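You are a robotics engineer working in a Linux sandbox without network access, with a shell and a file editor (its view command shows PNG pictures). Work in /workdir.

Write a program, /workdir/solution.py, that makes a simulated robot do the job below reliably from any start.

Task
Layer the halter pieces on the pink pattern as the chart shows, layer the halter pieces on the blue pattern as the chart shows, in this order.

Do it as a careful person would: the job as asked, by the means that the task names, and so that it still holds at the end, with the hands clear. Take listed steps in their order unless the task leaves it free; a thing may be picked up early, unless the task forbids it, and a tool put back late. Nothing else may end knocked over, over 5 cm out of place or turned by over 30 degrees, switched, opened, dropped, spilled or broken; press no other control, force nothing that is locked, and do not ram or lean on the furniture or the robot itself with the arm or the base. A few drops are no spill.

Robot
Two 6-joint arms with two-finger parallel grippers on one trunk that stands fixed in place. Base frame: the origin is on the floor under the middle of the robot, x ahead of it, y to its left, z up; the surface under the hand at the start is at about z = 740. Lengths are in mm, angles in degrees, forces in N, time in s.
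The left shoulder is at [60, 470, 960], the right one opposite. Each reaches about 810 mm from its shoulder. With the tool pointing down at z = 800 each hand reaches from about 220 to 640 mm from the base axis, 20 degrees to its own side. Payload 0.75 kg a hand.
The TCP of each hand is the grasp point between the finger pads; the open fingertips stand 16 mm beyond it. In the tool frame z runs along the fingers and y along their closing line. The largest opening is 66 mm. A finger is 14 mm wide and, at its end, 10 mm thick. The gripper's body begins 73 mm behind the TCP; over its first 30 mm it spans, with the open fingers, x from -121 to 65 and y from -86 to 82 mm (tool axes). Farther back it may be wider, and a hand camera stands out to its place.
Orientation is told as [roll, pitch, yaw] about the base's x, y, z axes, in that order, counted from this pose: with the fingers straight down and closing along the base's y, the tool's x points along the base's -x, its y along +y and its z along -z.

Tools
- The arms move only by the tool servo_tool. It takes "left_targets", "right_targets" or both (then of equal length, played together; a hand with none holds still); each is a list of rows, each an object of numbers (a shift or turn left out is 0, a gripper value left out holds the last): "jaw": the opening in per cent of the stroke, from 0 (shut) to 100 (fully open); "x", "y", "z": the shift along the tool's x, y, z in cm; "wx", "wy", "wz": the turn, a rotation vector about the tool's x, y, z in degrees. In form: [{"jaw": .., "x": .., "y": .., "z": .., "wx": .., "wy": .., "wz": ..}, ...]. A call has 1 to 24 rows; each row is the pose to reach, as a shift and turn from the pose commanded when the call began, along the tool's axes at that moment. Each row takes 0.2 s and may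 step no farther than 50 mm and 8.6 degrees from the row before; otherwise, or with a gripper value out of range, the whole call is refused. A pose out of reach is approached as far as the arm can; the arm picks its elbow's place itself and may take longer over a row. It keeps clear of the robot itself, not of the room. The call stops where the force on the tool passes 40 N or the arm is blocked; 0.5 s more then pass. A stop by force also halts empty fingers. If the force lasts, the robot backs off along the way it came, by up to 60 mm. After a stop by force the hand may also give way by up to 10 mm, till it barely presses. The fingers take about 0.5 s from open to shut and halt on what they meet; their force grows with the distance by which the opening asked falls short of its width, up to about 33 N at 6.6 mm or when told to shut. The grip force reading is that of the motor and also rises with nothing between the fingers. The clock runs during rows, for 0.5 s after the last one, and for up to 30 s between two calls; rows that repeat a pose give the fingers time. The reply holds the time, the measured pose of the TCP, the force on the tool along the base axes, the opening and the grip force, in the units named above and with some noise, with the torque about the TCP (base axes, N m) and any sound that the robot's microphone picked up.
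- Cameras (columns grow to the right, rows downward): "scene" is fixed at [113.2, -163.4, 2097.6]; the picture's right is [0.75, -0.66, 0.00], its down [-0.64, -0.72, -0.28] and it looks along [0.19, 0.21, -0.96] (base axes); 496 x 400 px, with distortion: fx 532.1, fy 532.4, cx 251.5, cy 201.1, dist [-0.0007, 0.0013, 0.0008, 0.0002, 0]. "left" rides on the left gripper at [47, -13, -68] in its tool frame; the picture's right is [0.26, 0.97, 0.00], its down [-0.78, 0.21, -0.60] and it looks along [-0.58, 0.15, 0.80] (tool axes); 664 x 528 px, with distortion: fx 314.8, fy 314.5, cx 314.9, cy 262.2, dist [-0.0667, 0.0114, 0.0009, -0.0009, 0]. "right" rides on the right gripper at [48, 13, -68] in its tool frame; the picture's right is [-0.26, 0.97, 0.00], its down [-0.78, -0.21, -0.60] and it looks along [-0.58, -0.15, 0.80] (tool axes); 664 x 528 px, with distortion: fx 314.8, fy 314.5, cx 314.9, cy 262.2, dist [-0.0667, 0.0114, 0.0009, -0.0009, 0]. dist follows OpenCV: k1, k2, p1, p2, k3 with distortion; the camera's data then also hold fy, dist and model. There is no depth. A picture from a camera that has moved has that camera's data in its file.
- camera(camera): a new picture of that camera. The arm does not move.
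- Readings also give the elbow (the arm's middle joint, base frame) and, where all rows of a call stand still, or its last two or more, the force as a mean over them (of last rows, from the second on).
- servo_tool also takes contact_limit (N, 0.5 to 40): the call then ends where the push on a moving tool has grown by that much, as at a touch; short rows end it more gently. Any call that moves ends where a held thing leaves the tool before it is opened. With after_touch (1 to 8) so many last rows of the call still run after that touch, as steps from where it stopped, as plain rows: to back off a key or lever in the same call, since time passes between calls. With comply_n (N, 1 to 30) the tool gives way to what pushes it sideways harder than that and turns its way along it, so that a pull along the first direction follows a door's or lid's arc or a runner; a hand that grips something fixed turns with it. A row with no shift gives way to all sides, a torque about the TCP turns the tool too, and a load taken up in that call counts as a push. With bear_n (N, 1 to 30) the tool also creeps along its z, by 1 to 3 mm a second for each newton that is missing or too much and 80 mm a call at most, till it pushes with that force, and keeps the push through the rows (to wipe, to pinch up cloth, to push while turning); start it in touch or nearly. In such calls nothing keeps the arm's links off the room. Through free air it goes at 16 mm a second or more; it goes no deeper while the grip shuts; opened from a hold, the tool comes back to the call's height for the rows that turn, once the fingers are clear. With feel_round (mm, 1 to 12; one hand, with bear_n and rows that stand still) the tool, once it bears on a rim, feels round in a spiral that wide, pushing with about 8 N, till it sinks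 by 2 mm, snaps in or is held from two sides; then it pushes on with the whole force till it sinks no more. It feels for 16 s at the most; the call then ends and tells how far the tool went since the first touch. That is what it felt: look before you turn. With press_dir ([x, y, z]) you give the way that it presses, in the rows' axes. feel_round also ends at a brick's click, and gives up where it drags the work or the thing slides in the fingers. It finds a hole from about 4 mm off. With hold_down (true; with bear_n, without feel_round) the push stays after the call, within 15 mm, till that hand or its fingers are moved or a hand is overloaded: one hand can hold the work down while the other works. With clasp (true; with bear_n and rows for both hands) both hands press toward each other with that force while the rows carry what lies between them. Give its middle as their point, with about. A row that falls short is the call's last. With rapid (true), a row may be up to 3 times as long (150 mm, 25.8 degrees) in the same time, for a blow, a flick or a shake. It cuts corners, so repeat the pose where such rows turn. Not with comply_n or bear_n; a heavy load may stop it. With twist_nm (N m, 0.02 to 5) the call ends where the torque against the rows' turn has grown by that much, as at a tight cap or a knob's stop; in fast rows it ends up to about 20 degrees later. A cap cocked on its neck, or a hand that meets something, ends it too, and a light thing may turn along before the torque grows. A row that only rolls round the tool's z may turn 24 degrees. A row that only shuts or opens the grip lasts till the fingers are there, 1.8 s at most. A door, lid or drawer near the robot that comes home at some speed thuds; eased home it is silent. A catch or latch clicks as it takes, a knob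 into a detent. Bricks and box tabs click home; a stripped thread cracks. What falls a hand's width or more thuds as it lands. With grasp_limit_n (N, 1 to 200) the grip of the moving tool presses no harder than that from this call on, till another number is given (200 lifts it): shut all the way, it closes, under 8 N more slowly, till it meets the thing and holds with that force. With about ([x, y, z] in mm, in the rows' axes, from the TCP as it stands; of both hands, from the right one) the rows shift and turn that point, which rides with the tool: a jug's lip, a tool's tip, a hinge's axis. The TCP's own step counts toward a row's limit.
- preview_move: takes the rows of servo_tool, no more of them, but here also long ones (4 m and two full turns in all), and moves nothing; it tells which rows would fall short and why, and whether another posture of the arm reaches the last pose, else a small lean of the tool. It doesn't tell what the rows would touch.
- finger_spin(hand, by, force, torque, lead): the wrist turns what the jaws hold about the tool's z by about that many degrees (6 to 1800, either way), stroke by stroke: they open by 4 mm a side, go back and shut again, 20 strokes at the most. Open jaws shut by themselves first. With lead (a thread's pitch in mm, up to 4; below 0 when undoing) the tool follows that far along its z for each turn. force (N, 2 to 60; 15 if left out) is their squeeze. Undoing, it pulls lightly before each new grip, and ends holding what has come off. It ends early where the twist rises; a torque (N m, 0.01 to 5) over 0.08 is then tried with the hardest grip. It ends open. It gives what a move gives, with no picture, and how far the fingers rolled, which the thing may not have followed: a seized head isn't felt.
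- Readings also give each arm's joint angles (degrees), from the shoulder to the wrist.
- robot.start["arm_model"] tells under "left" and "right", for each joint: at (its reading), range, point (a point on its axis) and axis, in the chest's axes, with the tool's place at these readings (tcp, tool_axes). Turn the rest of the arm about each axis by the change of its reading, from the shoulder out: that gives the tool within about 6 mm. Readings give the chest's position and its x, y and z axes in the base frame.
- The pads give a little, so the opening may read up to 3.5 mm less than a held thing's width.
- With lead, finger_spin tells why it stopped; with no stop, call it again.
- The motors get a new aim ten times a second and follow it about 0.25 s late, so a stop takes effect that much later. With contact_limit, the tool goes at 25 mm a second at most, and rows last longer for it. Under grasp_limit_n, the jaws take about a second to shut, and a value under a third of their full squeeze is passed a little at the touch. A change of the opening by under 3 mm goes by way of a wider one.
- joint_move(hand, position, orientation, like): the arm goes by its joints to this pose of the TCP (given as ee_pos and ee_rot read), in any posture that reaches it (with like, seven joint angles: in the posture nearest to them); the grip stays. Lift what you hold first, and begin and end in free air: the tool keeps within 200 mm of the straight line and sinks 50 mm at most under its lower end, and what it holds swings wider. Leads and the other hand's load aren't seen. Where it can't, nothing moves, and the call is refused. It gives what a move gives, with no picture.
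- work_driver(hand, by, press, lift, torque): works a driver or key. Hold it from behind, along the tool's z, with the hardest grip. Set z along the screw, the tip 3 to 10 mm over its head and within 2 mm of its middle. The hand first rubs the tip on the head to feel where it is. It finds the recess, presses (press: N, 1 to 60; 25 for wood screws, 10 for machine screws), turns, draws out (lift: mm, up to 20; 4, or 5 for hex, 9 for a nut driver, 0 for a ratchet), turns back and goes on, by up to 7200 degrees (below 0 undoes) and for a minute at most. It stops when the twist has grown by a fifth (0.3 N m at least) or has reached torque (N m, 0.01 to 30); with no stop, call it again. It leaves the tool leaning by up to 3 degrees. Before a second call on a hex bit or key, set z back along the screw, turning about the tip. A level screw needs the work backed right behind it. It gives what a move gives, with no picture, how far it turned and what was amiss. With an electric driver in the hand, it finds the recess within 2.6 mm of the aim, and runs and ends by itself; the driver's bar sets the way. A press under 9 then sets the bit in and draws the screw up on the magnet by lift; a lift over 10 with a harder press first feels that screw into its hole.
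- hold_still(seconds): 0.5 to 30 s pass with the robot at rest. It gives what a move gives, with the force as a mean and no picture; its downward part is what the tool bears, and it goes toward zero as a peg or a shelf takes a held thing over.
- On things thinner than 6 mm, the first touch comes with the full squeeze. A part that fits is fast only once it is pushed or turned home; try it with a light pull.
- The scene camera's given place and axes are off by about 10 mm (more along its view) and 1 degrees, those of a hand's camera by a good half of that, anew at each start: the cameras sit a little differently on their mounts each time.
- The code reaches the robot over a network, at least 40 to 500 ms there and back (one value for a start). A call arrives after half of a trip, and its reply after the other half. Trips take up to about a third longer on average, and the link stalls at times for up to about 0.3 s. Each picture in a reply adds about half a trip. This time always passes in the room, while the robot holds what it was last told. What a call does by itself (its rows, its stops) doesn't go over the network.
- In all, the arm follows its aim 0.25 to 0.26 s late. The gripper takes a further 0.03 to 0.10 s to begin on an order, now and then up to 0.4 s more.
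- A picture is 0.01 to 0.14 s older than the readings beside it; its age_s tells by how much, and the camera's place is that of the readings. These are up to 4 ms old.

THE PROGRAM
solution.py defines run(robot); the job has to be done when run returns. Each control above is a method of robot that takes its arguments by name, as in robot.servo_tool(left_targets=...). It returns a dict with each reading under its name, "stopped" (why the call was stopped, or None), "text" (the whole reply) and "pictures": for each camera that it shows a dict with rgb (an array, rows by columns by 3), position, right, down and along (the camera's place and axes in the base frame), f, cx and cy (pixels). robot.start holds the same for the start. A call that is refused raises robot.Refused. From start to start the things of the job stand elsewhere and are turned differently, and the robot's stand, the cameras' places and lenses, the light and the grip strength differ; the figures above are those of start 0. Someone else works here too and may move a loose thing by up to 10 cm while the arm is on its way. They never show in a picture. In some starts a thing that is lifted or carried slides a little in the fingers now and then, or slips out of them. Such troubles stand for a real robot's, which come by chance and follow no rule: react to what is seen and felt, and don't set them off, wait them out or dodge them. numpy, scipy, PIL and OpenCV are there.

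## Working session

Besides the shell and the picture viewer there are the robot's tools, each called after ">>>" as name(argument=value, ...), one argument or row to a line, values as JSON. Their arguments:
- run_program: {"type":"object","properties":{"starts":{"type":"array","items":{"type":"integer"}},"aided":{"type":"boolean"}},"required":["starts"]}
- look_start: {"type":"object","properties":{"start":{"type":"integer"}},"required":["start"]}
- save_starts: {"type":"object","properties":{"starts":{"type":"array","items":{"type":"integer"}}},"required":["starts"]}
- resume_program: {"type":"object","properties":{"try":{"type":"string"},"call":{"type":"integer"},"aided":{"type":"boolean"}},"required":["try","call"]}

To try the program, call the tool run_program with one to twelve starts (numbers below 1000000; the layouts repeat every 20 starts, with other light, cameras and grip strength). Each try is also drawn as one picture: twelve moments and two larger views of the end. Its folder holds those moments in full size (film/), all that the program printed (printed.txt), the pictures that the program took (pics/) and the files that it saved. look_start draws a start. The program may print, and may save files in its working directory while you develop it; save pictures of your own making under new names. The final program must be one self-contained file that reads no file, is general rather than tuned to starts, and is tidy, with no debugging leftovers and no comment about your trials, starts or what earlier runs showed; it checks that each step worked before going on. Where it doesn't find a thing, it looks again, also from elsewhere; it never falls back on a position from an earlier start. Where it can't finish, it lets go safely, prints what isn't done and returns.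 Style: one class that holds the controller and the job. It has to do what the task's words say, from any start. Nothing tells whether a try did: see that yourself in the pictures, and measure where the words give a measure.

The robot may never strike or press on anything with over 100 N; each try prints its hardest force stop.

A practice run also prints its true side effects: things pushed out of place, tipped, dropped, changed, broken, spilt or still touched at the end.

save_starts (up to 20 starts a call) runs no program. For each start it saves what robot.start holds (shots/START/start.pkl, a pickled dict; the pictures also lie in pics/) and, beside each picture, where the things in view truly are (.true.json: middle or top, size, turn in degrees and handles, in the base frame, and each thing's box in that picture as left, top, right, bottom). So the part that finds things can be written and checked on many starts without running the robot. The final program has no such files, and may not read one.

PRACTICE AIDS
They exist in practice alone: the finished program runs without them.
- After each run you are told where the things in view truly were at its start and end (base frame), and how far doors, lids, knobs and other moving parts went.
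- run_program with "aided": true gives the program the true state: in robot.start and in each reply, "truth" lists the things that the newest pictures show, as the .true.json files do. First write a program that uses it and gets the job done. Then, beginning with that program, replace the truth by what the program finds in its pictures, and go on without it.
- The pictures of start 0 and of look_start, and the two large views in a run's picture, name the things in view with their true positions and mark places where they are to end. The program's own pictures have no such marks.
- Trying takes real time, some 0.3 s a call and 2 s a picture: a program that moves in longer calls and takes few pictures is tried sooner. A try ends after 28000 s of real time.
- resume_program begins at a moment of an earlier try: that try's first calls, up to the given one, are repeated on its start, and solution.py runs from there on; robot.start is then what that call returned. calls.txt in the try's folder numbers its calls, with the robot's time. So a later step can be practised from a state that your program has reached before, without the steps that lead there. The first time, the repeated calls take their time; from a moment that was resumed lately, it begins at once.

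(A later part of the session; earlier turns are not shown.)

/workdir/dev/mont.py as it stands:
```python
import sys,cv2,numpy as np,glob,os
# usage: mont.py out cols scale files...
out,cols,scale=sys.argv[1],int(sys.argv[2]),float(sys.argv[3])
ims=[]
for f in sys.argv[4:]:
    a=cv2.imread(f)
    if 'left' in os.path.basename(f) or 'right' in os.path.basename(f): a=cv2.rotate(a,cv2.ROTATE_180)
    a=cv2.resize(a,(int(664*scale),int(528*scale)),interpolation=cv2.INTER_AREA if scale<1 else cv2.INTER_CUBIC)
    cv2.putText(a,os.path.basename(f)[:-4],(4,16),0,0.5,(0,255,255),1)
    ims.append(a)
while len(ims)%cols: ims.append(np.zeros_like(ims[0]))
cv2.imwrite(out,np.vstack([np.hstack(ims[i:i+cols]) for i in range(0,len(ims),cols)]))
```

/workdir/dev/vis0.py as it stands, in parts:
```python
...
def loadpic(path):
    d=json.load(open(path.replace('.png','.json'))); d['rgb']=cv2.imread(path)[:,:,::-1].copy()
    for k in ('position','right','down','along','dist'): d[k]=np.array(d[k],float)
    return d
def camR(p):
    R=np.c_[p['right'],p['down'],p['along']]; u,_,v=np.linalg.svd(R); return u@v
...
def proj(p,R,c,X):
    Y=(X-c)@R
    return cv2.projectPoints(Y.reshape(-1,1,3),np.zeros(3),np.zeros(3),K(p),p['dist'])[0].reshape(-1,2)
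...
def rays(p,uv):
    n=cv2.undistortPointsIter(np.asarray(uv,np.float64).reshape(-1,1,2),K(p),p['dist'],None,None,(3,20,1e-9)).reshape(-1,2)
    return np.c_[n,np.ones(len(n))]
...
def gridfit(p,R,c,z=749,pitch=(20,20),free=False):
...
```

```bash
cd /workdir; d=$(ls -d runs/* | tail -1); ls $d; cut -c1-260 $d/printed.txt | sed "s/pics \[\]//; s/\['stopped.*//; s/open .* stop/stop/"
```

```text
calls.txt
film
film.png
log.pkl
pics
printed.txt
solution.py
PREV left [240, 250, 766] [0. 0. 0.] every row is in reach 
PREV left [240, 250, 766] [  0.   0. -60.] every row is in reach 
PREV left [240, 250, 766] [ 0.  0. 90.] every row is in reach 
PREV left [200, 250, 766] [0. 0. 0.] every row is in reach 
PREV left [200, 250, 766] [  0.   0. -60.] left hand would fall short: row 1 (row 1: the arm would meet the robot's body; short by 52.0 mm and 10.0 degrees; no clear posture reaches the last pose from here) 
PREV left [200, 250, 766] [ 0.  0. 90.] left hand would fall short: row 1 (row 1: the arm would meet the robot's body; short by 53.0 mm and 15.0 degrees; no clear posture reaches the last pose from here) 
PREV left [180, 250, 766] [0. 0. 0.] left hand would fall short: row 1 (row 1: the arm would meet the robot's body; short by 29.0 mm and 0.0 degrees; no clear posture reaches the last pose from here) 
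PREV left [180, 250, 766] [  0.   0. -60.] left hand would fall short: row 1 (row 1: the arm would meet the robot's body; short by 63.0 mm and 12.0 degrees; no clear posture reaches the last pose from here) 
PREV left [180, 250, 766] [ 0.  0. 90.] left hand would fall short: row 1 (row 1: the arm would meet the robot's body; short by 74.0 mm and 19.0 degrees; no clear posture reaches the last pose from here) 
PREV left [160, 250, 766] [0. 0. 0.] left hand would fall short: row 1 (row 1: the arm would meet the robot's body; short by 48.0 mm and 0.0 degrees; no clear posture reaches the last pose from here) 
PREV left [160, 250, 766] [  0.   0. -60.] left hand would fall short: row 1 (row 1: the arm would meet the robot's body; short by 85.0 mm and 15.0 degrees; no clear posture reaches the last pose from here) 
PREV left [160, 250, 766] [ 0.  0. 90.] left hand would fall short: row 1 (row 1: the arm would meet the robot's body; short by 99.0 mm and 26.0 degrees; no clear posture reaches the last pose from here) 
PREV left [600, -100, 766] [0. 0. 0.] left hand would fall short: row 1 (row 1: the arm is stretched; short by 246.0 mm and 0.0 degrees; no clear posture reaches the last pose from here) 
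go             t=7.7 right pos [301.2, -470.0, 998.4] rot [0.5, 0.6, 0.1] cmd [ 300. -470. 1000.] [-0.  0.  0.] F [11.6, 0.4, 4.2] stop None 
go             t=9.6 left pos [349.2, 328.1, 899.9] rot [0.0, 0.5, -0.1] cmd [350. 330. 900.] [-0.  0.  0.] F [7.3, -3.2, 0.8] stop None 
go             t=11.9 left pos [329.6, 260.2, 804.6] rot [-0.5, -0.2, 29.7] cmd [330. 260. 800.] [ 0.  0. 30.] F [-5.9, 4.4, 4.3] stop None 
go             t=15.8 left pos [429.2, 248.6, 823.3] rot [0.1, -0.7, -59.7] cmd [430. 250. 820.] [  0.   0. -60.] F [-12.2, 5.7, 1.5] stop None 
go             t=19.9 left pos [430.4, 102.0, 803.3] rot [-0.4, 0.0, 39.8] cmd [430. 100. 800.] [ 0.  0. 40.] F [-12.5, 11.8, 2.5] stop None 
go             t=22.4 left pos [301.2, 61.1, 886.5] rot [1.0, -0.5, 39.9] cmd [300.  60. 900.] [ 0.  0. 40.] F [9.8, -15.2, -3.2] stop None 
go             t=25.7 left pos [302.4, 58.4, 797.3] rot [-0.3, -0.8, -29.6] cmd [300.  60. 790.] [  0.   0. -30.] F [1.1, -2.2, 5.3] stop None 
go             t=29.0 left pos [303.5, -78.4, 803.5] rot [-20.2, -5.2, 30.0] cmd [300. -80. 800.] [-20.  -5.  30.] F [-1.4, 5.9, 4.1] stop None 
go             t=31.5 left pos [446.1, -19.4, 798.2] rot [-24.2, -19.8, -0.3] cmd [450. -20. 800.] [-25. -20.   0.] F [-7.3, 9.6, 3.0] stop None 
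go             t=35.4 left pos [418.2, 148.4, 933.3] rot [-1.6, 0.9, -89.8] cmd [420. 150. 950.] [  0.   0. -90.] F [2.6, -3.2, -6.5] stop None 
go             t=38.3 left pos [329.0, 349.0, 796.5] rot [-1.1, 0.0, -90.1] cmd [330. 350. 800.] [  0.   0. -90.] F [8.8, -4.0, -6.0] stop None 
go             t=42.8 left pos [260.2, 252.4, 798.6] rot [0.2, 0.0, 29.9] cmd [260. 250. 800.] [ 0.  0. 30.] F [-3.6, 4.6, -3.0] stop None 
go             t=45.3 left pos [330.9, 199.0, 794.2] rot [-0.6, 19.3, -0.1] cmd [330. 200. 790.] [ 0. 20.  0.] F [-9.0, 6.7, 3.2] stop None 
go             t=47.4 left pos [329.9, 201.4, 821.9] rot [0.8, 1.3, 0.1] cmd [330. 200. 830.] [ 0.  0. -0.] F [9.5, -9.5, -4.3] stop None 
go             t=48.5 left pos [331.2, 201.2, 821.3] rot [0.5, 0.7, 0.0] cmd [330. 200. 825.] [ 0.  0. -0.] F [8.2, -6.7, -2.2] stop None 
go             t=49.6 left pos [331.5, 200.6, 819.7] rot [0.1, 0.3, 0.0] cmd [330. 200. 820.] [ 0.  0. -0.] F [5.1, -5.0, 0.9] stop None 
go             t=50.7 left pos [332.6, 199.1, 819.5] rot [-0.3, -0.2, -0.1] cmd [330. 200. 815.] [ 0.  0. -0.] F [3.9, -3.0, 3.4] stop None 
go             t=51.8 left pos [332.2, 198.8, 817.0] rot [-0.6, -0.5, -0.1] cmd [330. 200. 810.] [ 0.  0. -0.] F [1.8, -1.8, 5.9] stop None 
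go             t=52.9 left pos [331.6, 199.4, 816.8] rot [-0.4, -0.3, -0.1] cmd [330. 200. 815.] [ 0.  0. -0.] F [0.0, -0.7, 0.2] stop None 
go             t=54.0 left pos [329.5, 201.1, 816.8] rot [0.1, 0.3, -0.1] cmd [330. 200. 820.] [ 0.  0. -0.] F [0.1, 2.3, -3.2] stop None 
go             t=55.0 left pos [327.9, 202.8, 817.0] rot [0.6, 0.8, -0.1] cmd [330. 200. 825.] [ 0.  0. -0.] F [-0.4, 0.2, -6.7] stop None 
go             t=56.1 left pos [326.7, 204.0, 818.9] rot [1.0, 1.2, -0.1] cmd [330. 200. 830.] [ 0.  0. -0.] F [0.6, 0.3, -10.4] stop None 
go             t=57.2 left pos [327.1, 203.6, 824.0] rot [1.0, 1.2, -0.1] cmd [330. 200. 835.] [ 0.  0. -0.] F [0.7, 0.8, -9.5] stop None 
go             t=58.4 left pos [327.3, 203.3, 828.6] rot [1.0, 1.2, -0.1] cmd [330. 200. 840.] [ 0.  0. -0.] F [1.0, -0.4, -9.5] stop None 
go             t=59.5 left pos [329.2, 202.1, 830.5] rot [0.8, 1.0, -0.1] cmd [333. 200. 840.] [ 0.  0. -0.] F [-1.9, 0.7, -7.6] stop None 
go             t=60.5 left pos [333.0, 202.1, 832.8] rot [0.6, 0.8, 0.1] cmd [336. 200. 840.] [ 0.  0. -0.] F [-3.0, 1.3, -6.8] stop None 
go             t=61.6 left pos [336.6, 201.0, 835.3] rot [0.3, 0.5, 0.1] cmd [339. 200. 840.] [ 0.  0. -0.] F [-4.9, 3.4, -4.4] stop None 
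go             t=62.7 left pos [340.2, 200.7, 838.1] rot [0.2, 0.4, 0.0] cmd [342. 200. 840.] [ 0.  0. -0.] F [-5.2, 4.8, -4.2] stop None 
go             t=63.8 left pos [343.3, 199.5, 840.1] rot [-0.1, 0.1, 0.0] cmd [345. 200. 840.] [ 0.  0. -0.] F [-7.6, 5.9, -1.4] stop None 
go             t=64.9 left pos [343.5, 199.4, 840.3] rot [-0.1, 0.1, 0.0] cmd [342. 200. 840.] [ 0.  0. -0.] F [1.9, -0.7, -0.4] stop None 
go             t=66.0 left pos [339.6, 200.2, 838.2] rot [0.3, 0.4, -0.1] cmd [339. 200. 840.] [ 0.  0. -0.] F [7.3, -5.8, -0.1] stop None 
go             t=67.1 left pos [336.5, 200.9, 836.4] rot [0.5, 0.7, -0.1] cmd [336. 200. 840.] [ 0.  0. -0.] F [7.7, -7.0, -2.7] stop None 
go             t=68.2 left pos [333.3, 201.5, 834.4] rot [0.7, 0.8, -0.1] cmd [333. 200. 840.] [ 0.  0. -0.] F [9.7, -8.5, -4.2] stop None 
go             t=69.3 left pos [330.3, 201.5, 832.6] rot [0.8, 1.0, -0.1] cmd [330. 200. 840.] [ 0.  0. -0.] F [10.3, -8.4, -3.7] stop None 
go             t=70.4 left pos [328.1, 203.2, 831.7] rot [0.9, 1.0, -0.1] cmd [330. 203. 840.] [ 0.  0. -0.] F [9.8, -10.8, -4.6] stop None 
go             t=71.5 left pos [328.2, 206.0, 832.6] rot [0.8, 1.0, 0.0] cmd [330. 206. 840.] [ 0.  0. -0.] F [10.3, -10.2, -5.3] stop None 
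go             t=72.6 left pos [327.6, 209.6, 832.1] rot [0.9, 1.0, 0.0] cmd [330. 209. 840.] [ 0.  0. -0.] F [10.4, -9.8, -4.7] stop None 
go             t=73.7 left pos [327.4, 211.8, 833.0] rot [0.9, 1.0, 0.0] cmd [330. 212. 840.] [ 0.  0. -0.] F [9.7, -9.9, -5.6] stop None 
go             t=74.8 left pos [327.9, 215.2, 832.9] rot [0.9, 1.1, 0.0] cmd [330. 215. 840.] [ 0.  0. -0.] F [10.3, -10.4, -5.1] stop None 
go             t=75.9 left pos [327.9, 215.3, 833.0] rot [0.8, 1.0, 0.0] cmd [330. 212. 840.] [ 0.  0. -0.] F [2.7, -0.8, -6.2] stop None 
go             t=77.0 left pos [328.5, 211.4, 835.3] rot [0.5, 0.7, -0.1] cmd [330. 209. 840.] [ 0.  0. -0.] F [-2.9, 3.2, -5.1] stop None 
go             t=78.1 left pos [328.6, 208.4, 836.4] rot [0.3, 0.5, -0.1] cmd [330. 206. 840.] [ 0.  0. -0.] F [-2.5, 4.0, -4.2] stop None 
go             t=79.2 left pos [329.4, 204.7, 838.4] rot [0.0, 0.2, -0.1] cmd [330. 203. 840.] [ 0.  0. -0.] F [-5.0, 5.9, -2.6] stop None 
go             t=80.3 left pos [330.1, 201.2, 840.6] rot [-0.2, 0.0, -0.1] cmd [330. 200. 840.] [ 0.  0. -0.] F [-6.1, 7.4, -0.7] stop None 
hold           t=83.3 left pos [330.1, 200.4, 840.9] rot [-0.2, -0.1, -0.1] cmd [330. 200. 840.] [ 0.  0. -0.] F [-5.2, 5.7, 0.9] stop None 
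hold           t=85.7 left pos [330.2, 200.1, 841.1] rot [-0.2, -0.1, -0.1] cmd [330. 200. 840.] [ 0.  0. -0.] F [-4.0, 5.2, 0.7] stop None 
hold           t=88.1 left pos [330.5, 199.9, 841.4] rot [-0.2, -0.1, -0.1] cmd [330. 200. 840.] [ 0.  0. -0.] F [-2.8, 3.6, 1.6] stop None 
go             t=90.6 left pos [299.3, 466.1, 990.7] rot [-0.6, 1.1, -0.1] cmd [ 300.  470. 1000.] [0. 0. 0.] F [2.5, 0.3, -7.9] stop None 
go             t=92.9 right pos [345.9, -252.3, 902.8] rot [0.2, 0.1, -0.2] cmd [ 350. -250.  900.] [0. 0. 0.] F [-9.4, -7.8, -1.0] stop None 
go             t=95.2 right pos [333.7, -257.8, 808.7] rot [1.1, -0.1, -30.0] cmd [ 330. -260.  800.] [  0.   0. -30.] F [4.3, 1.5, 6.4] stop None 
go             t=99.2 right pos [427.8, -199.1, 824.0] rot [0.4, -0.3, 59.9] cmd [ 430. -200.  820.] [ 0.  0. 60.] F [-12.0, -8.5, 1.3] stop None 
go             t=103.3 right pos [399.4, -51.5, 802.2] rot [0.2, 0.0, -39.7] cmd [400. -50. 800.] [  0.   0. -40.] F [-13.9, -19.2, 2.2] stop None 
go             t=105.6 right pos [300.9, -57.9, 890.0] rot [-0.8, -0.2, -39.9] cmd [300. -60. 900.] [  0.   0. -40.] F [9.6, 15.1, -2.2] stop None 
go             t=109.0 right pos [301.4, -56.9, 798.1] rot [0.3, -0.9, 29.4] cmd [300. -60. 790.] [ 0.  0. 30.] F [2.8, 4.3, 4.7] stop None 
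go             t=112.2 right pos [301.1, 76.8, 802.8] rot [19.8, -5.2, -30.1] cmd [300.  80. 800.] [ 20.  -5. -30.] F [-7.5, -19.7, 2.8] stop None 
go             t=114.7 right pos [449.0, 22.7, 800.8] rot [24.6, -19.7, 0.2] cmd [450.  20. 800.] [ 25. -20.  -0.] F [-8.9, -12.8, 3.2] stop None 
go             t=118.6 right pos [418.0, -149.4, 935.5] rot [1.4, 0.9, 89.6] cmd [ 420. -150.  950.] [ 0.  0. 90.] F [4.1, 5.1, -5.1] stop None 
go             t=123.1 right pos [261.2, -249.1, 799.4] rot [-0.5, 0.3, -29.9] cmd [ 260. -250.  800.] [  0.   0. -30.] F [8.3, 7.4, -3.8] stop None 
go             t=125.6 right pos [324.0, -200.1, 944.5] rot [-0.4, 0.5, -0.1] cmd [ 330. -200.  950.] [0. 0. 0.] F [-6.3, -5.5, -6.2] stop None 
```

```bash
cd /workdir; cat > dev/kin0.py <<'EOF'
import numpy as np
from scipy.spatial.transform import Rotation as Rot
R0=np.diag([-1.,1,-1])
def rpy2R(r): return Rot.from_euler('xyz',r,degrees=True).as_matrix()@R0
class Kin:
    def __init__(s,m,chest):
        k=[0,1,3,4,5,6]; s.q0=np.radians(np.array(m['at'])[k]); s.P=np.array(m['point'])[k]+chest; s.A=np.array(m['axis'])[k]; s.A/=np.linalg.norm(s.A,axis=1)[:,None]
        s.tcp=np.array(m['tcp'])+chest; u,_,v=np.linalg.svd(np.array(m['tool_axes'])); s.R=u@v
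    def fk(s,q):
        R=np.eye(3); t=np.zeros(3); A=[];P=[]
        Q=Rot.from_rotvec(s.A*(q-s.q0)[:,None]).as_matrix()
        for i in range(6):
            A.append(R@s.A[i]); P.append(R@s.P[i]+t)
            t=t+R@(s.P[i]-Q[i]@s.P[i]); R=R@Q[i]
        p=R@s.tcp+t; A=np.array(A); P=np.array(P)
        return p,R@s.R,np.r_[np.cross(A,p-P).T,A.T],A,P
    def ik(s,p,R,q):
        q=q.copy()
        for _ in range(30):
            pp,RR,J,_,_=s.fk(q); e=np.r_[p-pp,200*Rot.from_matrix(R@RR.T).as_rotvec()]; J=J*np.array([1,1,1,200,200,200])[:,None]
            q+=np.linalg.solve(J.T@J+4*np.eye(6),J.T@e)
            if np.linalg.norm(e)<1e-3: break
        return q
EOF
cat > tmp/t.py <<'EOF'
import sys; sys.path.insert(0,'dev')
from vis0 import *; from kin0 import *
from scipy.optimize import least_squares
np.set_printoptions(precision=2,suppress=True,linewidth=170)
D=pickle.load(open('runs/004_start16/log.pkl','rb')); st=D['start']
print(np.array(st['arm_model']['left']['tool_axes']), rpy2R(st['left_ee_rot']))
out={}
for h in ('left','right'):
    k=Kin(st['arm_model'][h],np.array([0,0,960.])); k.R=k.R.T if np.abs(k.R.T-rpy2R(st[h+'_ee_rot'])).sum()<np.abs(k.R-rpy2R(st[h+'_ee_rot'])).sum() else k.R
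    M=[]
    for n,e in enumerate(D['log']):
        if e['h']!=h: continue
        r=e.get('read2',e['read']); qr=np.radians(np.array(r[h+'_joint angles'])[[0,1,3,4,5,6]]); p=np.array(r[h+'_ee_pos']); R=rpy2R(r[h+'_ee_rot'])
        q=k.ik(p,R,qr); qc=k.ik(*e['cmd'],q)
        s=f"{n:2d} {h[0]} ik-read {np.abs(np.degrees(q-qr)).max():.2f} cmd-q {np.degrees(qc-q)}"
        if 'pic' in e:
            pc=e['pic']; g=gridfit(pc,camR(pc),pc['position'],pitch=(19.95,20))
            s+=f" rot {Rot.from_matrix(g['R']@camR(pc).T).as_rotvec(degrees=True)} dh {g['h']+749-pc['position'][2]:.1f} ph {(pc['position'][:2]+g['off'])%g['pitch']} inl {g['inl']:.2f} cam {R.T@(pc['position']-p)}"
            if g['inl']>0.6: M.append((q,qc,p,R,camR(pc),pc['position'],g))
        if 'pic' in e or n%2: print(s)
    out[h]=(k,M)
pickle.dump(out,open('tmp/M.pkl','wb'))
EOF
python3 tmp/t.py
```

```text
[[-1.    0.    0.01]
 [ 0.    1.    0.01]
 [-0.01  0.01 -1.  ]] [[-1.    0.   -0.01]
 [ 0.    1.    0.01]
 [ 0.01  0.01 -1.  ]]Traceback (most recent call last):
  File "/workdir/tmp/t.py", line 13, in <module>
    r=e.get('read2',e['read']); qr=np.radians(np.array(r[h+'_joint angles'])[[0,1,3,4,5,6]]); p=np.array(r[h+'_ee_pos']); R=rpy2R(r[h+'_ee_rot'])
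                                                       ~^^^^^^^^^^^^^^^^^^^
KeyError: 'left_joint angles'
```

```bash
cd /workdir; cat > tmp/t2.py <<'EOF'
import sys; sys.path.insert(0,'dev')
from vis0 import *
np.set_printoptions(precision=2,suppress=True,linewidth=170)
# plate front edge picked in the scene pictures
E={0:[(92,120),(363,398)],3:[(1590-1488,128),(1790-1488,350)],10:[(117,340),(452,131)],17:[(0,635-400),(496,708-400)],19:[(0,1017-800),(496,1079-800)],18:[(330,822-800),(273,1199-800)],16:[(46,517-400),(1440-992,755-400)],13:[(1853-1488,38),(1752-1488,380)]}
A=[];b=[]
for i,pts in E.items():
    p=loadpic(f'shots/{i}/pics/000_scene.png')
    for d in rays(p,pts)@camR(p).T:
        c=p['position']; A.append([1,-d[0]/d[2]]); b.append(c[0]-c[2]*d[0]/d[2])
x=np.linalg.lstsq(np.array(A),np.array(b),rcond=None)[0]; print(x,np.array(A)@x-b)
EOF
python3 tmp/t2.py; python3 dev/mont.py tmp/a.png 3 0.8 runs/004_start16/film/0[2-7]*.png
```

```text
[182.36 850.93] [-10.97 -57.56  13.86  14.87  17.09  23.19  14.2   -1.57  -4.35  -0.79  -9.98  -9.88  26.9  -28.07  -2.38  15.46]
```

View /workdir/tmp/a.png

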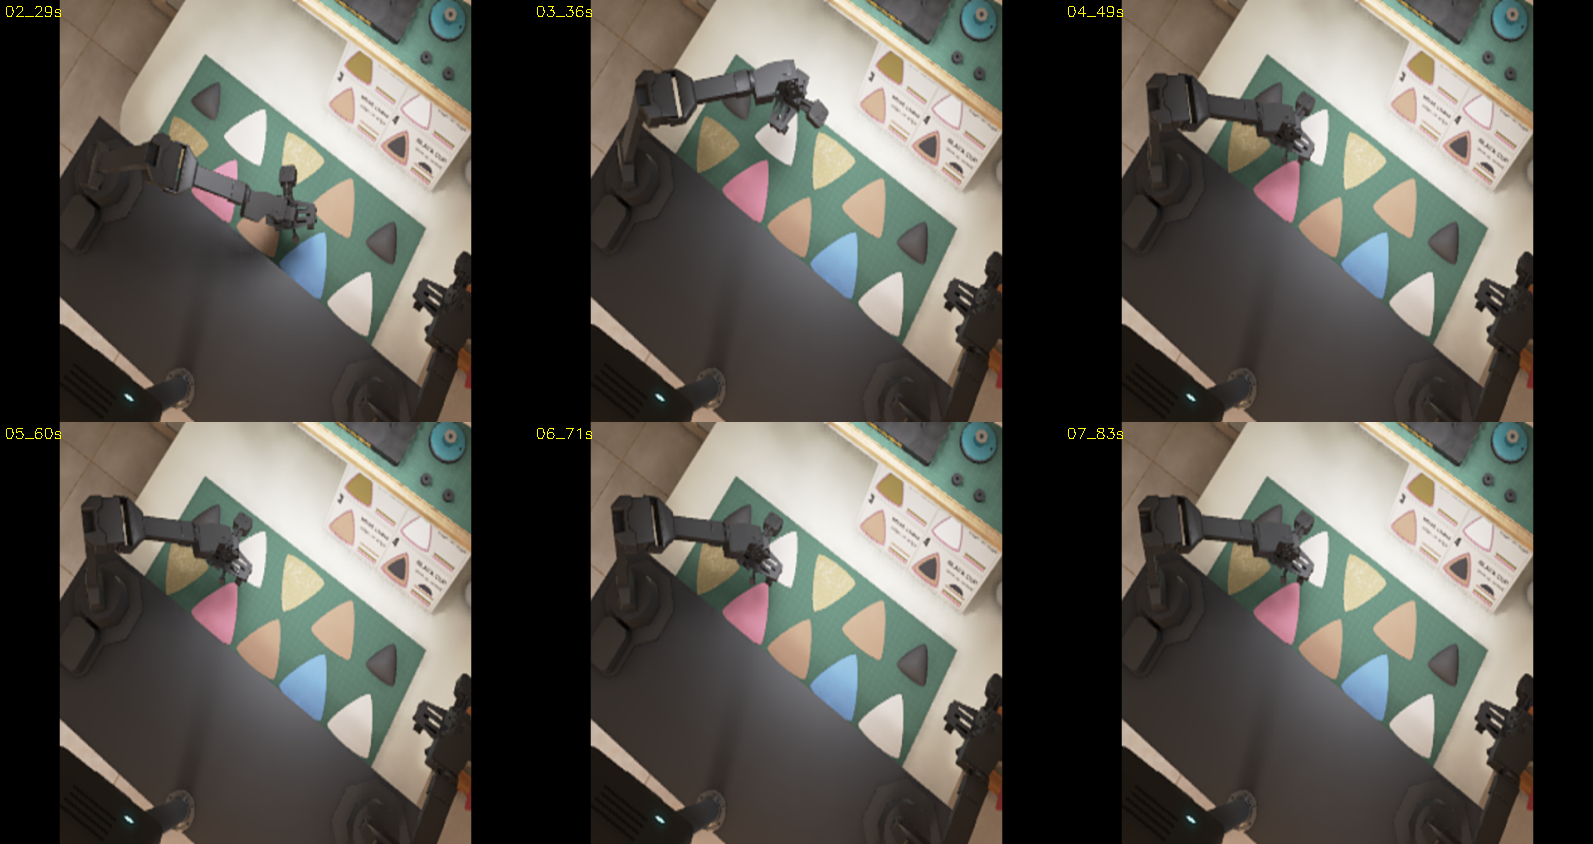

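```bash
cd /workdir; sed -i "s/r=e.get('read2',e\['read'\])/r=e['read']/" tmp/t.py; python3 tmp/t.py; python3 -c "
import pickle
D=pickle.load(open('runs/004_start16/log.pkl','rb')); print(D['log'][0]['read2'])"
```

```text
[[-1.    0.    0.01]
 [ 0.    1.    0.01]
 [-0.01  0.01 -1.  ]] [[-1.    0.   -0.01]
 [ 0.    1.    0.01]
 [ 0.01  0.01 -1.  ]]
 0 l ik-read 0.05 cmd-q [-0.23 -0.29  0.35 -0.26 -0.5   0.  ] rot [0.22 2.52 2.4 ] dh -11.8 ph [4.63 0.5 ] inl 0.89 cam [ 48.56 -11.98 -66.88]
 1 l ik-read 0.08 cmd-q [-0.01  1.   -0.4  -0.01 -0.06  0.3 ] rot [0.46 2.36 2.55] dh -12.6 ph [ 3.17 15.22] inl 0.91 cam [ 48.11 -13.07 -66.86]
 2 l ik-read 0.10 cmd-q [-0.1   0.71 -0.48 -0.31  0.44 -0.21] rot [0.53 2.3  2.4 ] dh -11.7 ph [11.6   5.87] inl 0.93 cam [ 46.8  -12.82 -68.3 ]
 3 l ik-read 0.07 cmd-q [ 0.2   0.8  -0.85 -0.04  0.45  0.42] rot [0.49 2.44 2.33] dh -11.8 ph [ 2.79 13.17] inl 0.92 cam [ 48.2  -13.03 -67.81]
 4 l ik-read 0.09 cmd-q [ 0.05 -1.55 -0.12  0.35  0.61  0.03] rot [0.83 2.   2.3 ] dh -11.3 ph [ 3.22 11.52] inl 0.96 cam [ 47.98 -12.17 -68.04]
 5 l ik-read 0.06 cmd-q [ 0.09  0.85  0.05  0.17 -0.06 -0.4 ] rot [1.31 1.99 2.44] dh -10.6 ph [5.68 3.5 ] inl 0.91 cam [ 47.8  -12.74 -67.31]
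 6 l ik-read 0.08 cmd-q [ 0.33  0.47 -0.24  0.14 -0.02  0.32] rot [0.74 2.14 2.49] dh -10.0 ph [16.78 17.5 ] inl 0.88 cam [ 47.92 -12.96 -67.82]
 7 l ik-read 0.09 cmd-q [-0.39  0.09 -0.3   0.99 -0.49 -1.02] rot [0.37 2.91 1.93] dh -7.1 ph [18.94  5.31] inl 0.90 cam [ 47.6  -13.32 -67.8 ]
 8 l ik-read 0.09 cmd-q [-0.12 -1.92 -0.11 -0.41  0.24 -0.25] rot [0.9  2.02 2.2 ] dh -11.0 ph [16.44  3.42] inl 0.93 cam [ 47.73 -13.16 -68.72]
 9 l ik-read 0.10 cmd-q [ 0.04 -1.01  0.55 -0.74 -0.55  0.75] rot [0.63 2.08 2.64] dh -13.3 ph [17.46  6.4 ] inl 0.93 cam [ 47.98 -13.68 -67.55]
10 l ik-read 0.07 cmd-q [ 0.31 -0.12 -0.25  0.07  0.17  0.35] rot [0.72 2.22 2.61] dh -12.8 ph [ 2.85 14.99] inl 0.90 cam [ 48.3  -12.94 -68.05]
11 l ik-read 0.05 cmd-q [-0.01  0.87 -0.4  -0.09  0.44  0.02] rot [0.73 2.7  1.93] dh -11.7 ph [8.56 1.02] inl 0.93 cam [ 47.   -13.05 -68.17]
13 l ik-read 0.04 cmd-q [ 0.33 -0.89  0.57 -0.18 -0.53  0.45]
15 l ik-read 0.08 cmd-q [ 0.22  0.4   0.47 -0.1  -0.52  0.38]
17 l ik-read 0.06 cmd-q [ 0.14  0.26  0.02 -0.1   0.22  0.31]
19 l ik-read 0.06 cmd-q [ 0.15 -1.02 -0.31 -0.18  0.34  0.37]
21 l ik-read 0.05 cmd-q [ 0.15 -1.49 -0.29 -0.17  0.22  0.37]
23 l ik-read 0.17 cmd-q [-0.11 -1.19 -0.39 -0.17  0.31  0.11]
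25 l ik-read 0.11 cmd-q [-0.07 -0.49 -0.34 -0.17  0.26 -0.06]
27 l ik-read 0.08 cmd-q [-0.15  0.14 -0.21 -0.18  0.07 -0.04]
29 l ik-read 0.08 cmd-q [ 0.11 -0.51  0.41 -0.08 -0.39  0.26]
31 l ik-read 0.08 cmd-q [ 0.22 -1.09  0.42 -0.07 -0.39  0.37]
33 l ik-read 0.07 cmd-q [-0.15 -1.48  0.37 -0.08 -0.23  0.01]
35 l ik-read 0.09 cmd-q [-0.16 -1.35  0.23 -0.07 -0.22 -0.11]
37 l ik-read 0.07 cmd-q [-0.14 -1.37  0.43 -0.13 -0.48 -0.05]
39 l ik-read 0.05 cmd-q [ 0.17 -0.61 -0.18 -0.16 -0.06  0.38]
41 l ik-read 0.11 cmd-q [ 0.19 -0.03 -0.35 -0.18  0.23  0.41]
43 l ik-read 0.11 cmd-q [ 0.21  0.26 -0.28 -0.18  0.16  0.43] rot [0.74 2.35 2.45] dh -11.4 ph [ 3.66 19.55] inl 0.95 cam [ 48.28 -13.32 -67.95]
44 r ik-read 0.07 cmd-q [ 0.02  1.06 -0.85 -0.25 -0.16 -0.06] rot [-1.43 -0.79  2.7 ] dh 3.7 ph [6.25 2.53] inl 0.99 cam [ 47.76  14.07 -66.27]
45 r ik-read 0.11 cmd-q [ 0.28  1.22  0.39 -0.5  -0.56  0.65] rot [-0.97 -0.44  3.21] dh 3.6 ph [ 7.12 17.21] inl 0.95 cam [ 48.43  12.13 -64.96]
46 r ik-read 0.09 cmd-q [-0.04  0.68 -0.32 -0.58 -0.24  0.18] rot [-1.42 -0.87  2.83] dh 4.8 ph [18.02  9.64] inl 0.95 cam [ 47.31  13.29 -66.76]
47 r ik-read 0.06 cmd-q [ 0.05  0.68 -0.87  0.    0.39  0.35] rot [-0.88 -0.91  2.5 ] dh 3.1 ph [ 6.58 14.01] inl 0.96 cam [ 48.23  13.09 -66.55]
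48 r ik-read 0.03 cmd-q [-0.06 -1.64  0.73  0.07  0.08  0.02] rot [-0.78 -1.15  2.43] dh 3.3 ph [ 6.52 14.04] inl 0.94 cam [ 48.43  11.43 -66.84]
49 r ik-read 0.15 cmd-q [-0.12  0.86  0.22  0.24 -0.15 -0.86] rot [-0.97 -1.07  2.78] dh 3.6 ph [4.3  6.44] inl 0.94 cam [ 47.97  12.58 -66.2 ]
50 r ik-read 0.05 cmd-q [ 0.16  0.65 -0.65  0.16 -0.23  0.01] rot [-0.82 -1.36  2.61] dh 2.0 ph [ 9.31 15.79] inl 0.95 cam [ 48.23  13.02 -66.25]
51 r ik-read 0.11 cmd-q [-0.26 -0.37  1.11  0.32 -1.21 -0.47] rot [-1.44 -1.53  2.47] dh -1.7 ph [8.77 1.55] inl 0.92 cam [ 47.84  12.77 -66.96]
52 r ik-read 0.06 cmd-q [-0.1  -1.55 -0.3  -0.28  0.2  -0.46] rot [-1.38 -1.23  2.23] dh 6.2 ph [12.56  9.01] inl 0.95 cam [ 47.74  13.31 -66.85]
53 r ik-read 0.08 cmd-q [ 0.18 -0.54  0.72 -0.3  -0.73  0.52] rot [-0.72 -0.45  3.28] dh 3.6 ph [ 7.35 17.24] inl 0.90 cam [ 48.32  12.44 -66.46]
{'stopped': None, 'text': 'taken', 'taken': ''}
```

```bash
cd /workdir; cat > tmp/t2.py <<'EOF'
import sys; sys.path.insert(0,'dev')
from vis0 import *; from kin0 import *
from scipy.optimize import least_squares
np.set_printoptions(precision=2,suppress=True,linewidth=170)
out=pickle.load(open('tmp/M.pkl','rb'))
for h,(k,M) in out.items():
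    XR=np.array([[0.2562, -0.7758, -0.5766], [0.9666, 0.2056, 0.1529], [-0.0001, -0.5965, 0.8026]]) if h=='left' else np.array([[-0.2558, -0.7757, -0.577], [0.9667, -0.2053, -0.1526], [-0.0001, -0.5968, 0.8024]])
    Xp=np.array([47.5,-12.7,-68]) if h=='left' else np.array([47.7,12.7,-66.8])
    Q=[]
    for q,qc,p,R,Rc,c,g in M:
        Rt=Rc@XR.T; u,_,v=np.linalg.svd(Rt); Rt=u@v
        Q.append(k.ik(c-Rt@Xp,Rt,q))
    def model(x,q,qc):
        p,R,J,A,P=k.fk(q)
        tau=np.array([np.cross(P[4]-P[i],[0,0,-1])@A[i] if i<3 else np.cross(p-P[i],[0,0,-1])@A[i] for i in range(6)])/400
        p,R,J,A,P=k.fk(q+np.radians(x[:6]+x[6:12]*tau+x[24:30]*np.tanh(np.degrees(qc-q)/0.3)+x[30:36]*(q-Q[0])))
        Rb=Rot.from_rotvec(np.radians(x[18:21])).as_matrix()
        c=p+R@(Xp+x[15:18]); c=Rb@(c-k.P[1])+k.P[1]+x[21:24]
        return c,Rb@R@Rot.from_rotvec(np.radians(x[12:15])).as_matrix()@XR
    def res(x,sig,n,usep):
        r=[]
        for q,m in list(zip(Q,M))[:n]:
            g=m[6]; c,R=model(x,q,m[1]); ph=(c[:2]+g['off']-x[36:38]+g['pitch']/2)%g['pitch']-g['pitch']/2
            r.append(np.r_[Rot.from_matrix(g['R']@R.T).as_rotvec(degrees=True)/0.1,(g['h']+749-c[2])/0.5,ph/0.5*usep])
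        return np.r_[np.ravel(r),x/sig]
    for name,sg in dict(basic=[2]*6+[1e-4]*6+[.6]*3+[4]*3+[1e-4]*3+[1e-4]*3+[1e-4]*12+[100]*2,
                        sag=[2]*6+[1]*6+[.6]*3+[4]*3+[1e-4]*3+[1e-4]*3+[1e-4]*12+[100]*2,
                        base=[2]*6+[1]*6+[.6]*3+[4]*3+[1]*3+[5]*3+[1e-4]*12+[100]*2,
                        lash=[2]*6+[1]*6+[.6]*3+[4]*3+[1]*3+[5]*3+[.3]*6+[1e-4]*6+[100]*2,
                        scale=[2]*6+[1]*6+[.6]*3+[4]*3+[1]*3+[5]*3+[.3]*6+[1]*6+[100]*2).items():
        sig=np.array(sg); x=np.zeros(38); x[36:]=(M[0][5][:2]+M[0][6]['off'])%20
        x=least_squares(res,x,args=(sig,99,0),x_scale=np.minimum(sig,1)).x
        c,R=model(x,Q[0],M[0][1]); x[36:]=(c[:2]+M[0][6]['off'])%M[0][6]['pitch']
        for n in (2,3,4,6,8,99): x=least_squares(lambda x:np.r_[res(x,sig,n,1),res(x,sig*1e9,99,0)*(n<99)],x,x_scale=np.minimum(sig,1)).x
        r=res(x,sig,99,1)[:-38].reshape(-1,6)*[.1,.1,.1,.5,.5,.5]
        print(h,name,'rms',np.sqrt((r**2).mean(0)),'max',np.abs(r).max(0))
        if name in('base','scale'): print('  dq',x[:6],'sag',x[6:12],'cam',x[12:18],'\n  base',x[18:24],'lash',x[24:30],'scale',x[30:36],x[36:])
EOF
python3 tmp/t2.py
```

```text
left basic rms [0.08 0.08 0.07 0.48 0.43 0.38] max [0.17 0.14 0.18 0.95 0.7  0.78]
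left sag rms [0.08 0.06 0.07 0.42 0.29 0.39] max [0.15 0.14 0.18 0.64 0.51 0.63]
left base rms [0.05 0.04 0.03 0.14 0.23 0.24] max [0.11 0.07 0.07 0.32 0.53 0.53]
  dq [-0.23 -0.4  -0.18  0.73  2.47  1.67] sag [-0.    0.13 -0.44 -0.33 -0.33 -0.  ] cam [-0.07  0.37 -0.07 -8.11 -2.   13.83] 
  base [-0.16  0.31  0.06 -0.02 -0.05 -1.83] lash [ 0. -0.  0. -0. -0.  0.] scale [ 0. -0.  0.  0.  0. -0.] [ 9.9  18.58]
left lash rms [0.05 0.04 0.03 0.12 0.22 0.26] max [0.11 0.07 0.07 0.28 0.52 0.53]
left scale rms [0.05 0.04 0.03 0.11 0.17 0.19] max [0.09 0.08 0.06 0.29 0.37 0.31]
  dq [-0.28 -0.47 -0.3   0.72  2.48  1.66] sag [ 0.    0.16 -0.12 -0.08 -0.16 -0.  ] cam [-0.07  0.36 -0.07 -8.21 -1.96 13.67] 
  base [-0.18  0.31  0.07 -0.02 -0.05 -2.06] lash [-0.02  0.    0.02  0.02  0.02 -0.01] scale [ 0.12  0.07  0.13  0.14  0.04 -0.01] [ 9.97 18.78]
right basic rms [0.05 0.07 0.04 0.21 0.19 0.38] max [0.1  0.14 0.07 0.33 0.33 0.64]
right sag rms [0.05 0.06 0.04 0.13 0.17 0.27] max [0.12 0.12 0.07 0.23 0.24 0.45]
right base rms [0.05 0.04 0.04 0.12 0.2  0.17] max [0.08 0.08 0.06 0.21 0.35 0.37]
  dq [ 0.42 -0.24  0.15 -1.72 -0.03 -1.28] sag [-0.    0.05 -0.38  0.22 -0.11  0.  ] cam [ 0.14  0.2  -0.05 10.14 -0.82 -2.72] 
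  base [-0.2   0.22  0.1  -0.04 -0.05  2.4 ] lash [-0. -0.  0.  0. -0. -0.] scale [ 0.  0.  0. -0.  0.  0.] [15.71 19.29]
right lash rms [0.04 0.04 0.03 0.12 0.16 0.14] max [0.07 0.09 0.09 0.22 0.31 0.31]
right scale rms [0.04 0.04 0.03 0.1  0.11 0.1 ] max [0.08 0.08 0.06 0.16 0.26 0.18]
  dq [ 0.34  0.2   0.14 -1.72 -0.19 -1.34] sag [ 0.   -0.26  0.04  0.05 -0.17 -0.  ] cam [ 0.15  0.21 -0.06 10.05 -0.83 -3.15] 
  base [ 0.01  0.04  0.09 -0.04 -0.05  2.33] lash [-0.05  0.    0.01  0.09 -0.03 -0.05] scale [ 0.17  0.23  0.02 -0.08  0.08  0.02] [15.52 18.46]
```

```bash
cd /workdir; cat > tmp/t2.py <<'EOF'
import sys; sys.path.insert(0,'dev')
from vis0 import *
from scipy.optimize import least_squares
from scipy import ndimage as ndi
np.set_printoptions(precision=2,suppress=True,linewidth=170)
XR={'left':np.array([[0.2562, -0.7758, -0.5766], [0.9666, 0.2056, 0.1529], [-0.0001, -0.5965, 0.8026]]),'right':np.array([[-0.2558, -0.7757, -0.577], [0.9667, -0.2053, -0.1526], [-0.0001, -0.5968, 0.8024]])}
XP={'left':np.array([47.5,-12.7,-68]),'right':np.array([47.7,12.7,-66.8])}
# A, B (tip edge), C (far inner edge), D0, D1 (outer near edge); y is beyond the opening
model=np.array([[4,0,16],[-4,0,16],[-10,0,-14],[4,1.5,16],[10,20,-14.]])
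def segs(m,w):
    S=[]
    for sg in (-1,1):
        q=(m+[0,w/2,0])*[1,sg,1]
        for a,b,n,sd in ((0,1,6,1),(1,2,20,1),(3,4,20,-1)):
            t=np.linspace(0.15 if n==6 else 0.04,0.85 if n==6 else 1,n)[:,None]; S.append((q[a]+(q[b]-q[a])*t,np.tile((q[b]-q[a])/np.linalg.norm(q[b]-q[a]),(n,1)),np.full(n,sd*sg)))
    return [np.concatenate(x) for x in zip(*S)]
def pr(p,h,x,X): return proj(p,Rot.from_rotvec(np.radians(x[3:])).as_matrix()@XR[h],XP[h]+x[:3],X)
def normals(p,h,x,m,w):
    X,T,sd=segs(m,w); u=pr(p,h,x,X); t=pr(p,h,x,X+T*0.5)-u; t/=np.linalg.norm(t,axis=1)[:,None]
    return u,np.c_[-t[:,1],t[:,0]]*sd[:,None]
pics=[]
for i in range(20):
    d=pickle.load(open(f'shots/{i}/start.pkl','rb'))
    for h in XR: pics.append((d['pictures'][h],h,66.0,f'{i}{h[0]}'))
def samp(I,u): return ndi.map_coordinates(I,[u[...,1],u[...,0]],order=1,mode='nearest')
# by hand for one picture
p=pics[15][0]; assert pics[15][3]=='7r'
def r1(v):
    x=np.r_[v[:3],0,0,0]; m=model.copy(); m[0,0]=v[3]; m[1,0]=-v[3]; m[2,0]=v[4]; m[4,1]=v[5]; m[3,0]=v[3]; m[4,0]=-v[4]
    def P(k,sg): return pr(p,'right',x,((m[k]+[0,33,0])*[1,sg,1])[None])[0]
    def L(a,b,sg,q): d=P(b,sg)-P(a,sg); d/=np.linalg.norm(d); e=np.array(q)-P(a,sg); return d[0]*e[1]-d[1]*e[0]
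    r1.m=m
    return np.r_[P(0,-1)-(206.7,228.3),P(1,-1)-(219.6,252.1),P(0,1)-(416.7,179.2),P(1,1)-(418.3,208.3),L(1,2,-1,(195,380)),L(1,2,1,(511.7,380)),L(3,4,-1,(120,276.7)),L(3,4,1,(520,193.3))]
s=least_squares(r1,[0,0,0,4,-10,20]); print(s.x,s.fun); r1(s.x); model=r1.m; print(model)
xs=[];Ls=[]
for p,h,w,name in pics:
    Lm=cv2.GaussianBlur(np.log(p['rgb'].max(2).astype(np.float32)+15),(0,0),1.0); Ls.append(Lm)
    u,n=normals(p,h,np.zeros(6),model,w); X=segs(model,w)[0]
    G=np.stack(np.meshgrid(*[np.arange(-14,14.1,1.0)]*3),-1).reshape(-1,3)
    U=proj(p,XR[h],XP[h],(X[None]-G[:,None]).reshape(-1,3)).reshape(len(G),-1,2)
    if not xs: print('normal check',u[0],n[0],u[10],n[10],u[30],n[30])
    sc=np.clip(samp(Lm,U+2.5*n)-samp(Lm,U-2.5*n),-0.4,0.4).mean(1); k=np.argmax(sc); k2=np.argmin(sc)
    if -sc[k2]>sc[k]: k=k2
    xs.append(np.r_[G[k],0,0,0]); print(name,G[k],'%.2f'%sc[k],end='; ')
xs=np.array(xs)
def unpack(v):
    m=model.copy(); m[0,0]=v[0]; m[1,0]=-v[0]; m[2,0]=v[1]; m[3,1]=v[2]; m[3,0]=v[0]; m[4,0]=v[3]; m[4,1]=v[4]; m[2,1]=v[5]; m[:,1]+=v[6]; return m
v=np.r_[model[0,0],model[2,0],1.5,model[4,0],model[4,1],0,0]
for it in range(3):
    obs=[]
    for (p,h,w,name),x,Lm in zip(pics,xs,Ls):
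        u,n=normals(p,h,x,unpack(v),w); t=np.arange(-4,4.01,0.1); I=cv2.GaussianBlur(p['rgb'].max(2).astype(np.float32),(0,0),0.8)
        g=np.abs(samp(I,u[:,None]+(t[:,None]+.7)*n[:,None])-samp(I,u[:,None]+(t[:,None]-.7)*n[:,None])); k=g.argmax(1)
        obs.append((u+t[k][:,None]*n,n,np.minimum(g.max(1)/10,1)))
    def res(z):
        m=unpack(z[:7]); X=segs(m,66)[0]; r=[[z[6]/0.05,z[5]/0.3]]
        for (p,h,w,name),x,(o,n,wt) in zip(pics,z[7:].reshape(-1,6),obs): r+= [((pr(p,h,x,X)-o)*n).sum(1)*wt/0.5,x/[5,5,5,.5,.5,.5]]
        return np.concatenate(r)
    from scipy.sparse import lil_matrix
    z=np.r_[v,xs.ravel()]; nr=len(res(z)); Sp=lil_matrix((nr,len(z))); Sp[:,:7]=1
    for j in range(40): Sp[2+j*98:2+(j+1)*98,7+6*j:13+6*j]=1
    s=least_squares(res,z,jac_sparsity=Sp,loss='soft_l1',max_nfev=40); v=s.x[:7]; xs=s.x[7:].reshape(-1,6)
    print('\n',v,np.median(np.abs(s.fun))*.5)
print(unpack(v)); print(xs.mean(0),xs.std(0)); print(np.array([np.percentile(np.abs(s.fun[2+j*98:2+j*98+92]),80)*.5 for j in range(40)]))
print(xs[::2].mean(0),xs[1::2].mean(0), np.abs(xs).max(0))
EOF
time python3 tmp/t2.py
```

```text
[-2.78 -0.27 -3.06  4.88 -9.55 16.39] [ 1.84 -0.3   1.9   0.31  3.43 -2.17  4.06 -1.47 -4.33 -6.07  4.4   2.76]
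[[  4.88   0.    16.  ]
 [ -4.88   0.    16.  ]
 [ -9.55   0.   -14.  ]
 [  4.88   1.5   16.  ]
 [  9.55  16.39 -14.  ]]
normal check [207.53 192.62] [1.   0.07] [198.46 232.83] [0.91 0.42] [181.13 190.87] [-0.19 -0.98]
0l [-1. -1. 10.] 0.39; 0r [-5. -7.  3.] 0.39; 1l [-9.  2.  3.] 0.34; 1r [-3. -2. -1.] 0.34; 2l [-6.  0.  3.] 0.33; 2r [-2. -2. -5.] 0.31; 3l [ 4. -4. -4.] 0.37; 3r [-8.  4. -1.] 0.36; 4l [ 6. -1. -8.] 0.39; 4r [ 3.  5. -6.] 0.39; 5l [-8.  3.  6.] 0.34; 5r [-2. -3. -3.] 0.35; 6l [-2. -4. -3.] 0.32; 6r [-6.  4.  3.] 0.33; 7l [-11.   0.  -3.] 0.35; 7r [-2.  1. -6.] 0.36; 8l [-6.  1. -2.] 0.25; 8r [-3. -5. -7.] 0.37; 9l [-7.  0.  3.] 0.37; 9r [ 3. -1. -8.] 0.38; 10l [-2.  2. -5.] 0.37; 10r [-7. -5. -1.] 0.36; 11l [ 3.  2. -9.] 0.33; 11r [-4. -5. -4.] 0.36; 12l [-2.  2. -1.] 0.39; 12r [-5.  0. -1.] 0.38; 13l [-8.  3. -2.] 0.35; 13r [-13.  -1.   1.] 0.35; 14l [-5. -1. -5.] 0.38; 14r [-14.   0.  -2.] 0.27; 15l [-4. -5. -4.] 0.34; 15r [ -2.   1. -14.] 0.36; 16l [-11.  -2.  13.] 0.32; 16r [ 6. -1. -4.] 0.40; 17l [-7.  3. -4.] 0.32; 17r [-6.  2.  0.] 0.30; 18l [-2.  1.  3.] 0.34; 18r [-3. -1. -6.] 0.38; 19l [-4. -2.  1.] 0.36; 19r [-6.  2. -7.] 0.34; 
 [  4.71 -14.25   3.22  10.74  16.29   2.38  -0.  ] 0.13743634096045626

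 [  4.96 -15.37   2.02  11.2   14.37   2.82   0.  ] 0.12999597048049555

 [  4.98 -15.37   1.93  11.19  14.37   2.82   0.  ] 0.1251494833851688
[[  4.98   0.    16.  ]
 [ -4.98   0.    16.  ]
 [-15.37   2.83 -14.  ]
 [  4.98   1.93  16.  ]
 [ 11.19  14.38 -14.  ]]
[-3.76 -0.35 -0.8   0.01 -0.09  0.01] [4.66 2.74 5.12 0.33 0.34 0.34]
[0.25 0.19 0.27 0.17 0.32 0.21 0.17 0.25 0.22 0.25 0.2  0.22 0.21 0.19 0.21 0.2  0.28 0.21 0.22 0.2  0.19 0.2  0.25 0.23 0.23 0.23 0.28 0.23 0.19 0.58 0.21 0.32 0.24
 0.32 0.27 0.27 0.24 0.17 0.17 0.27]
[-3.75 -0.32  0.78  0.06 -0.16 -0.  ] [-3.76 -0.38 -2.38 -0.03 -0.01  0.03] [13.71  6.31 14.1   1.05  0.87  0.88]
real	2m27.270s
user	1m38.170s
sys	0m52.627s
```

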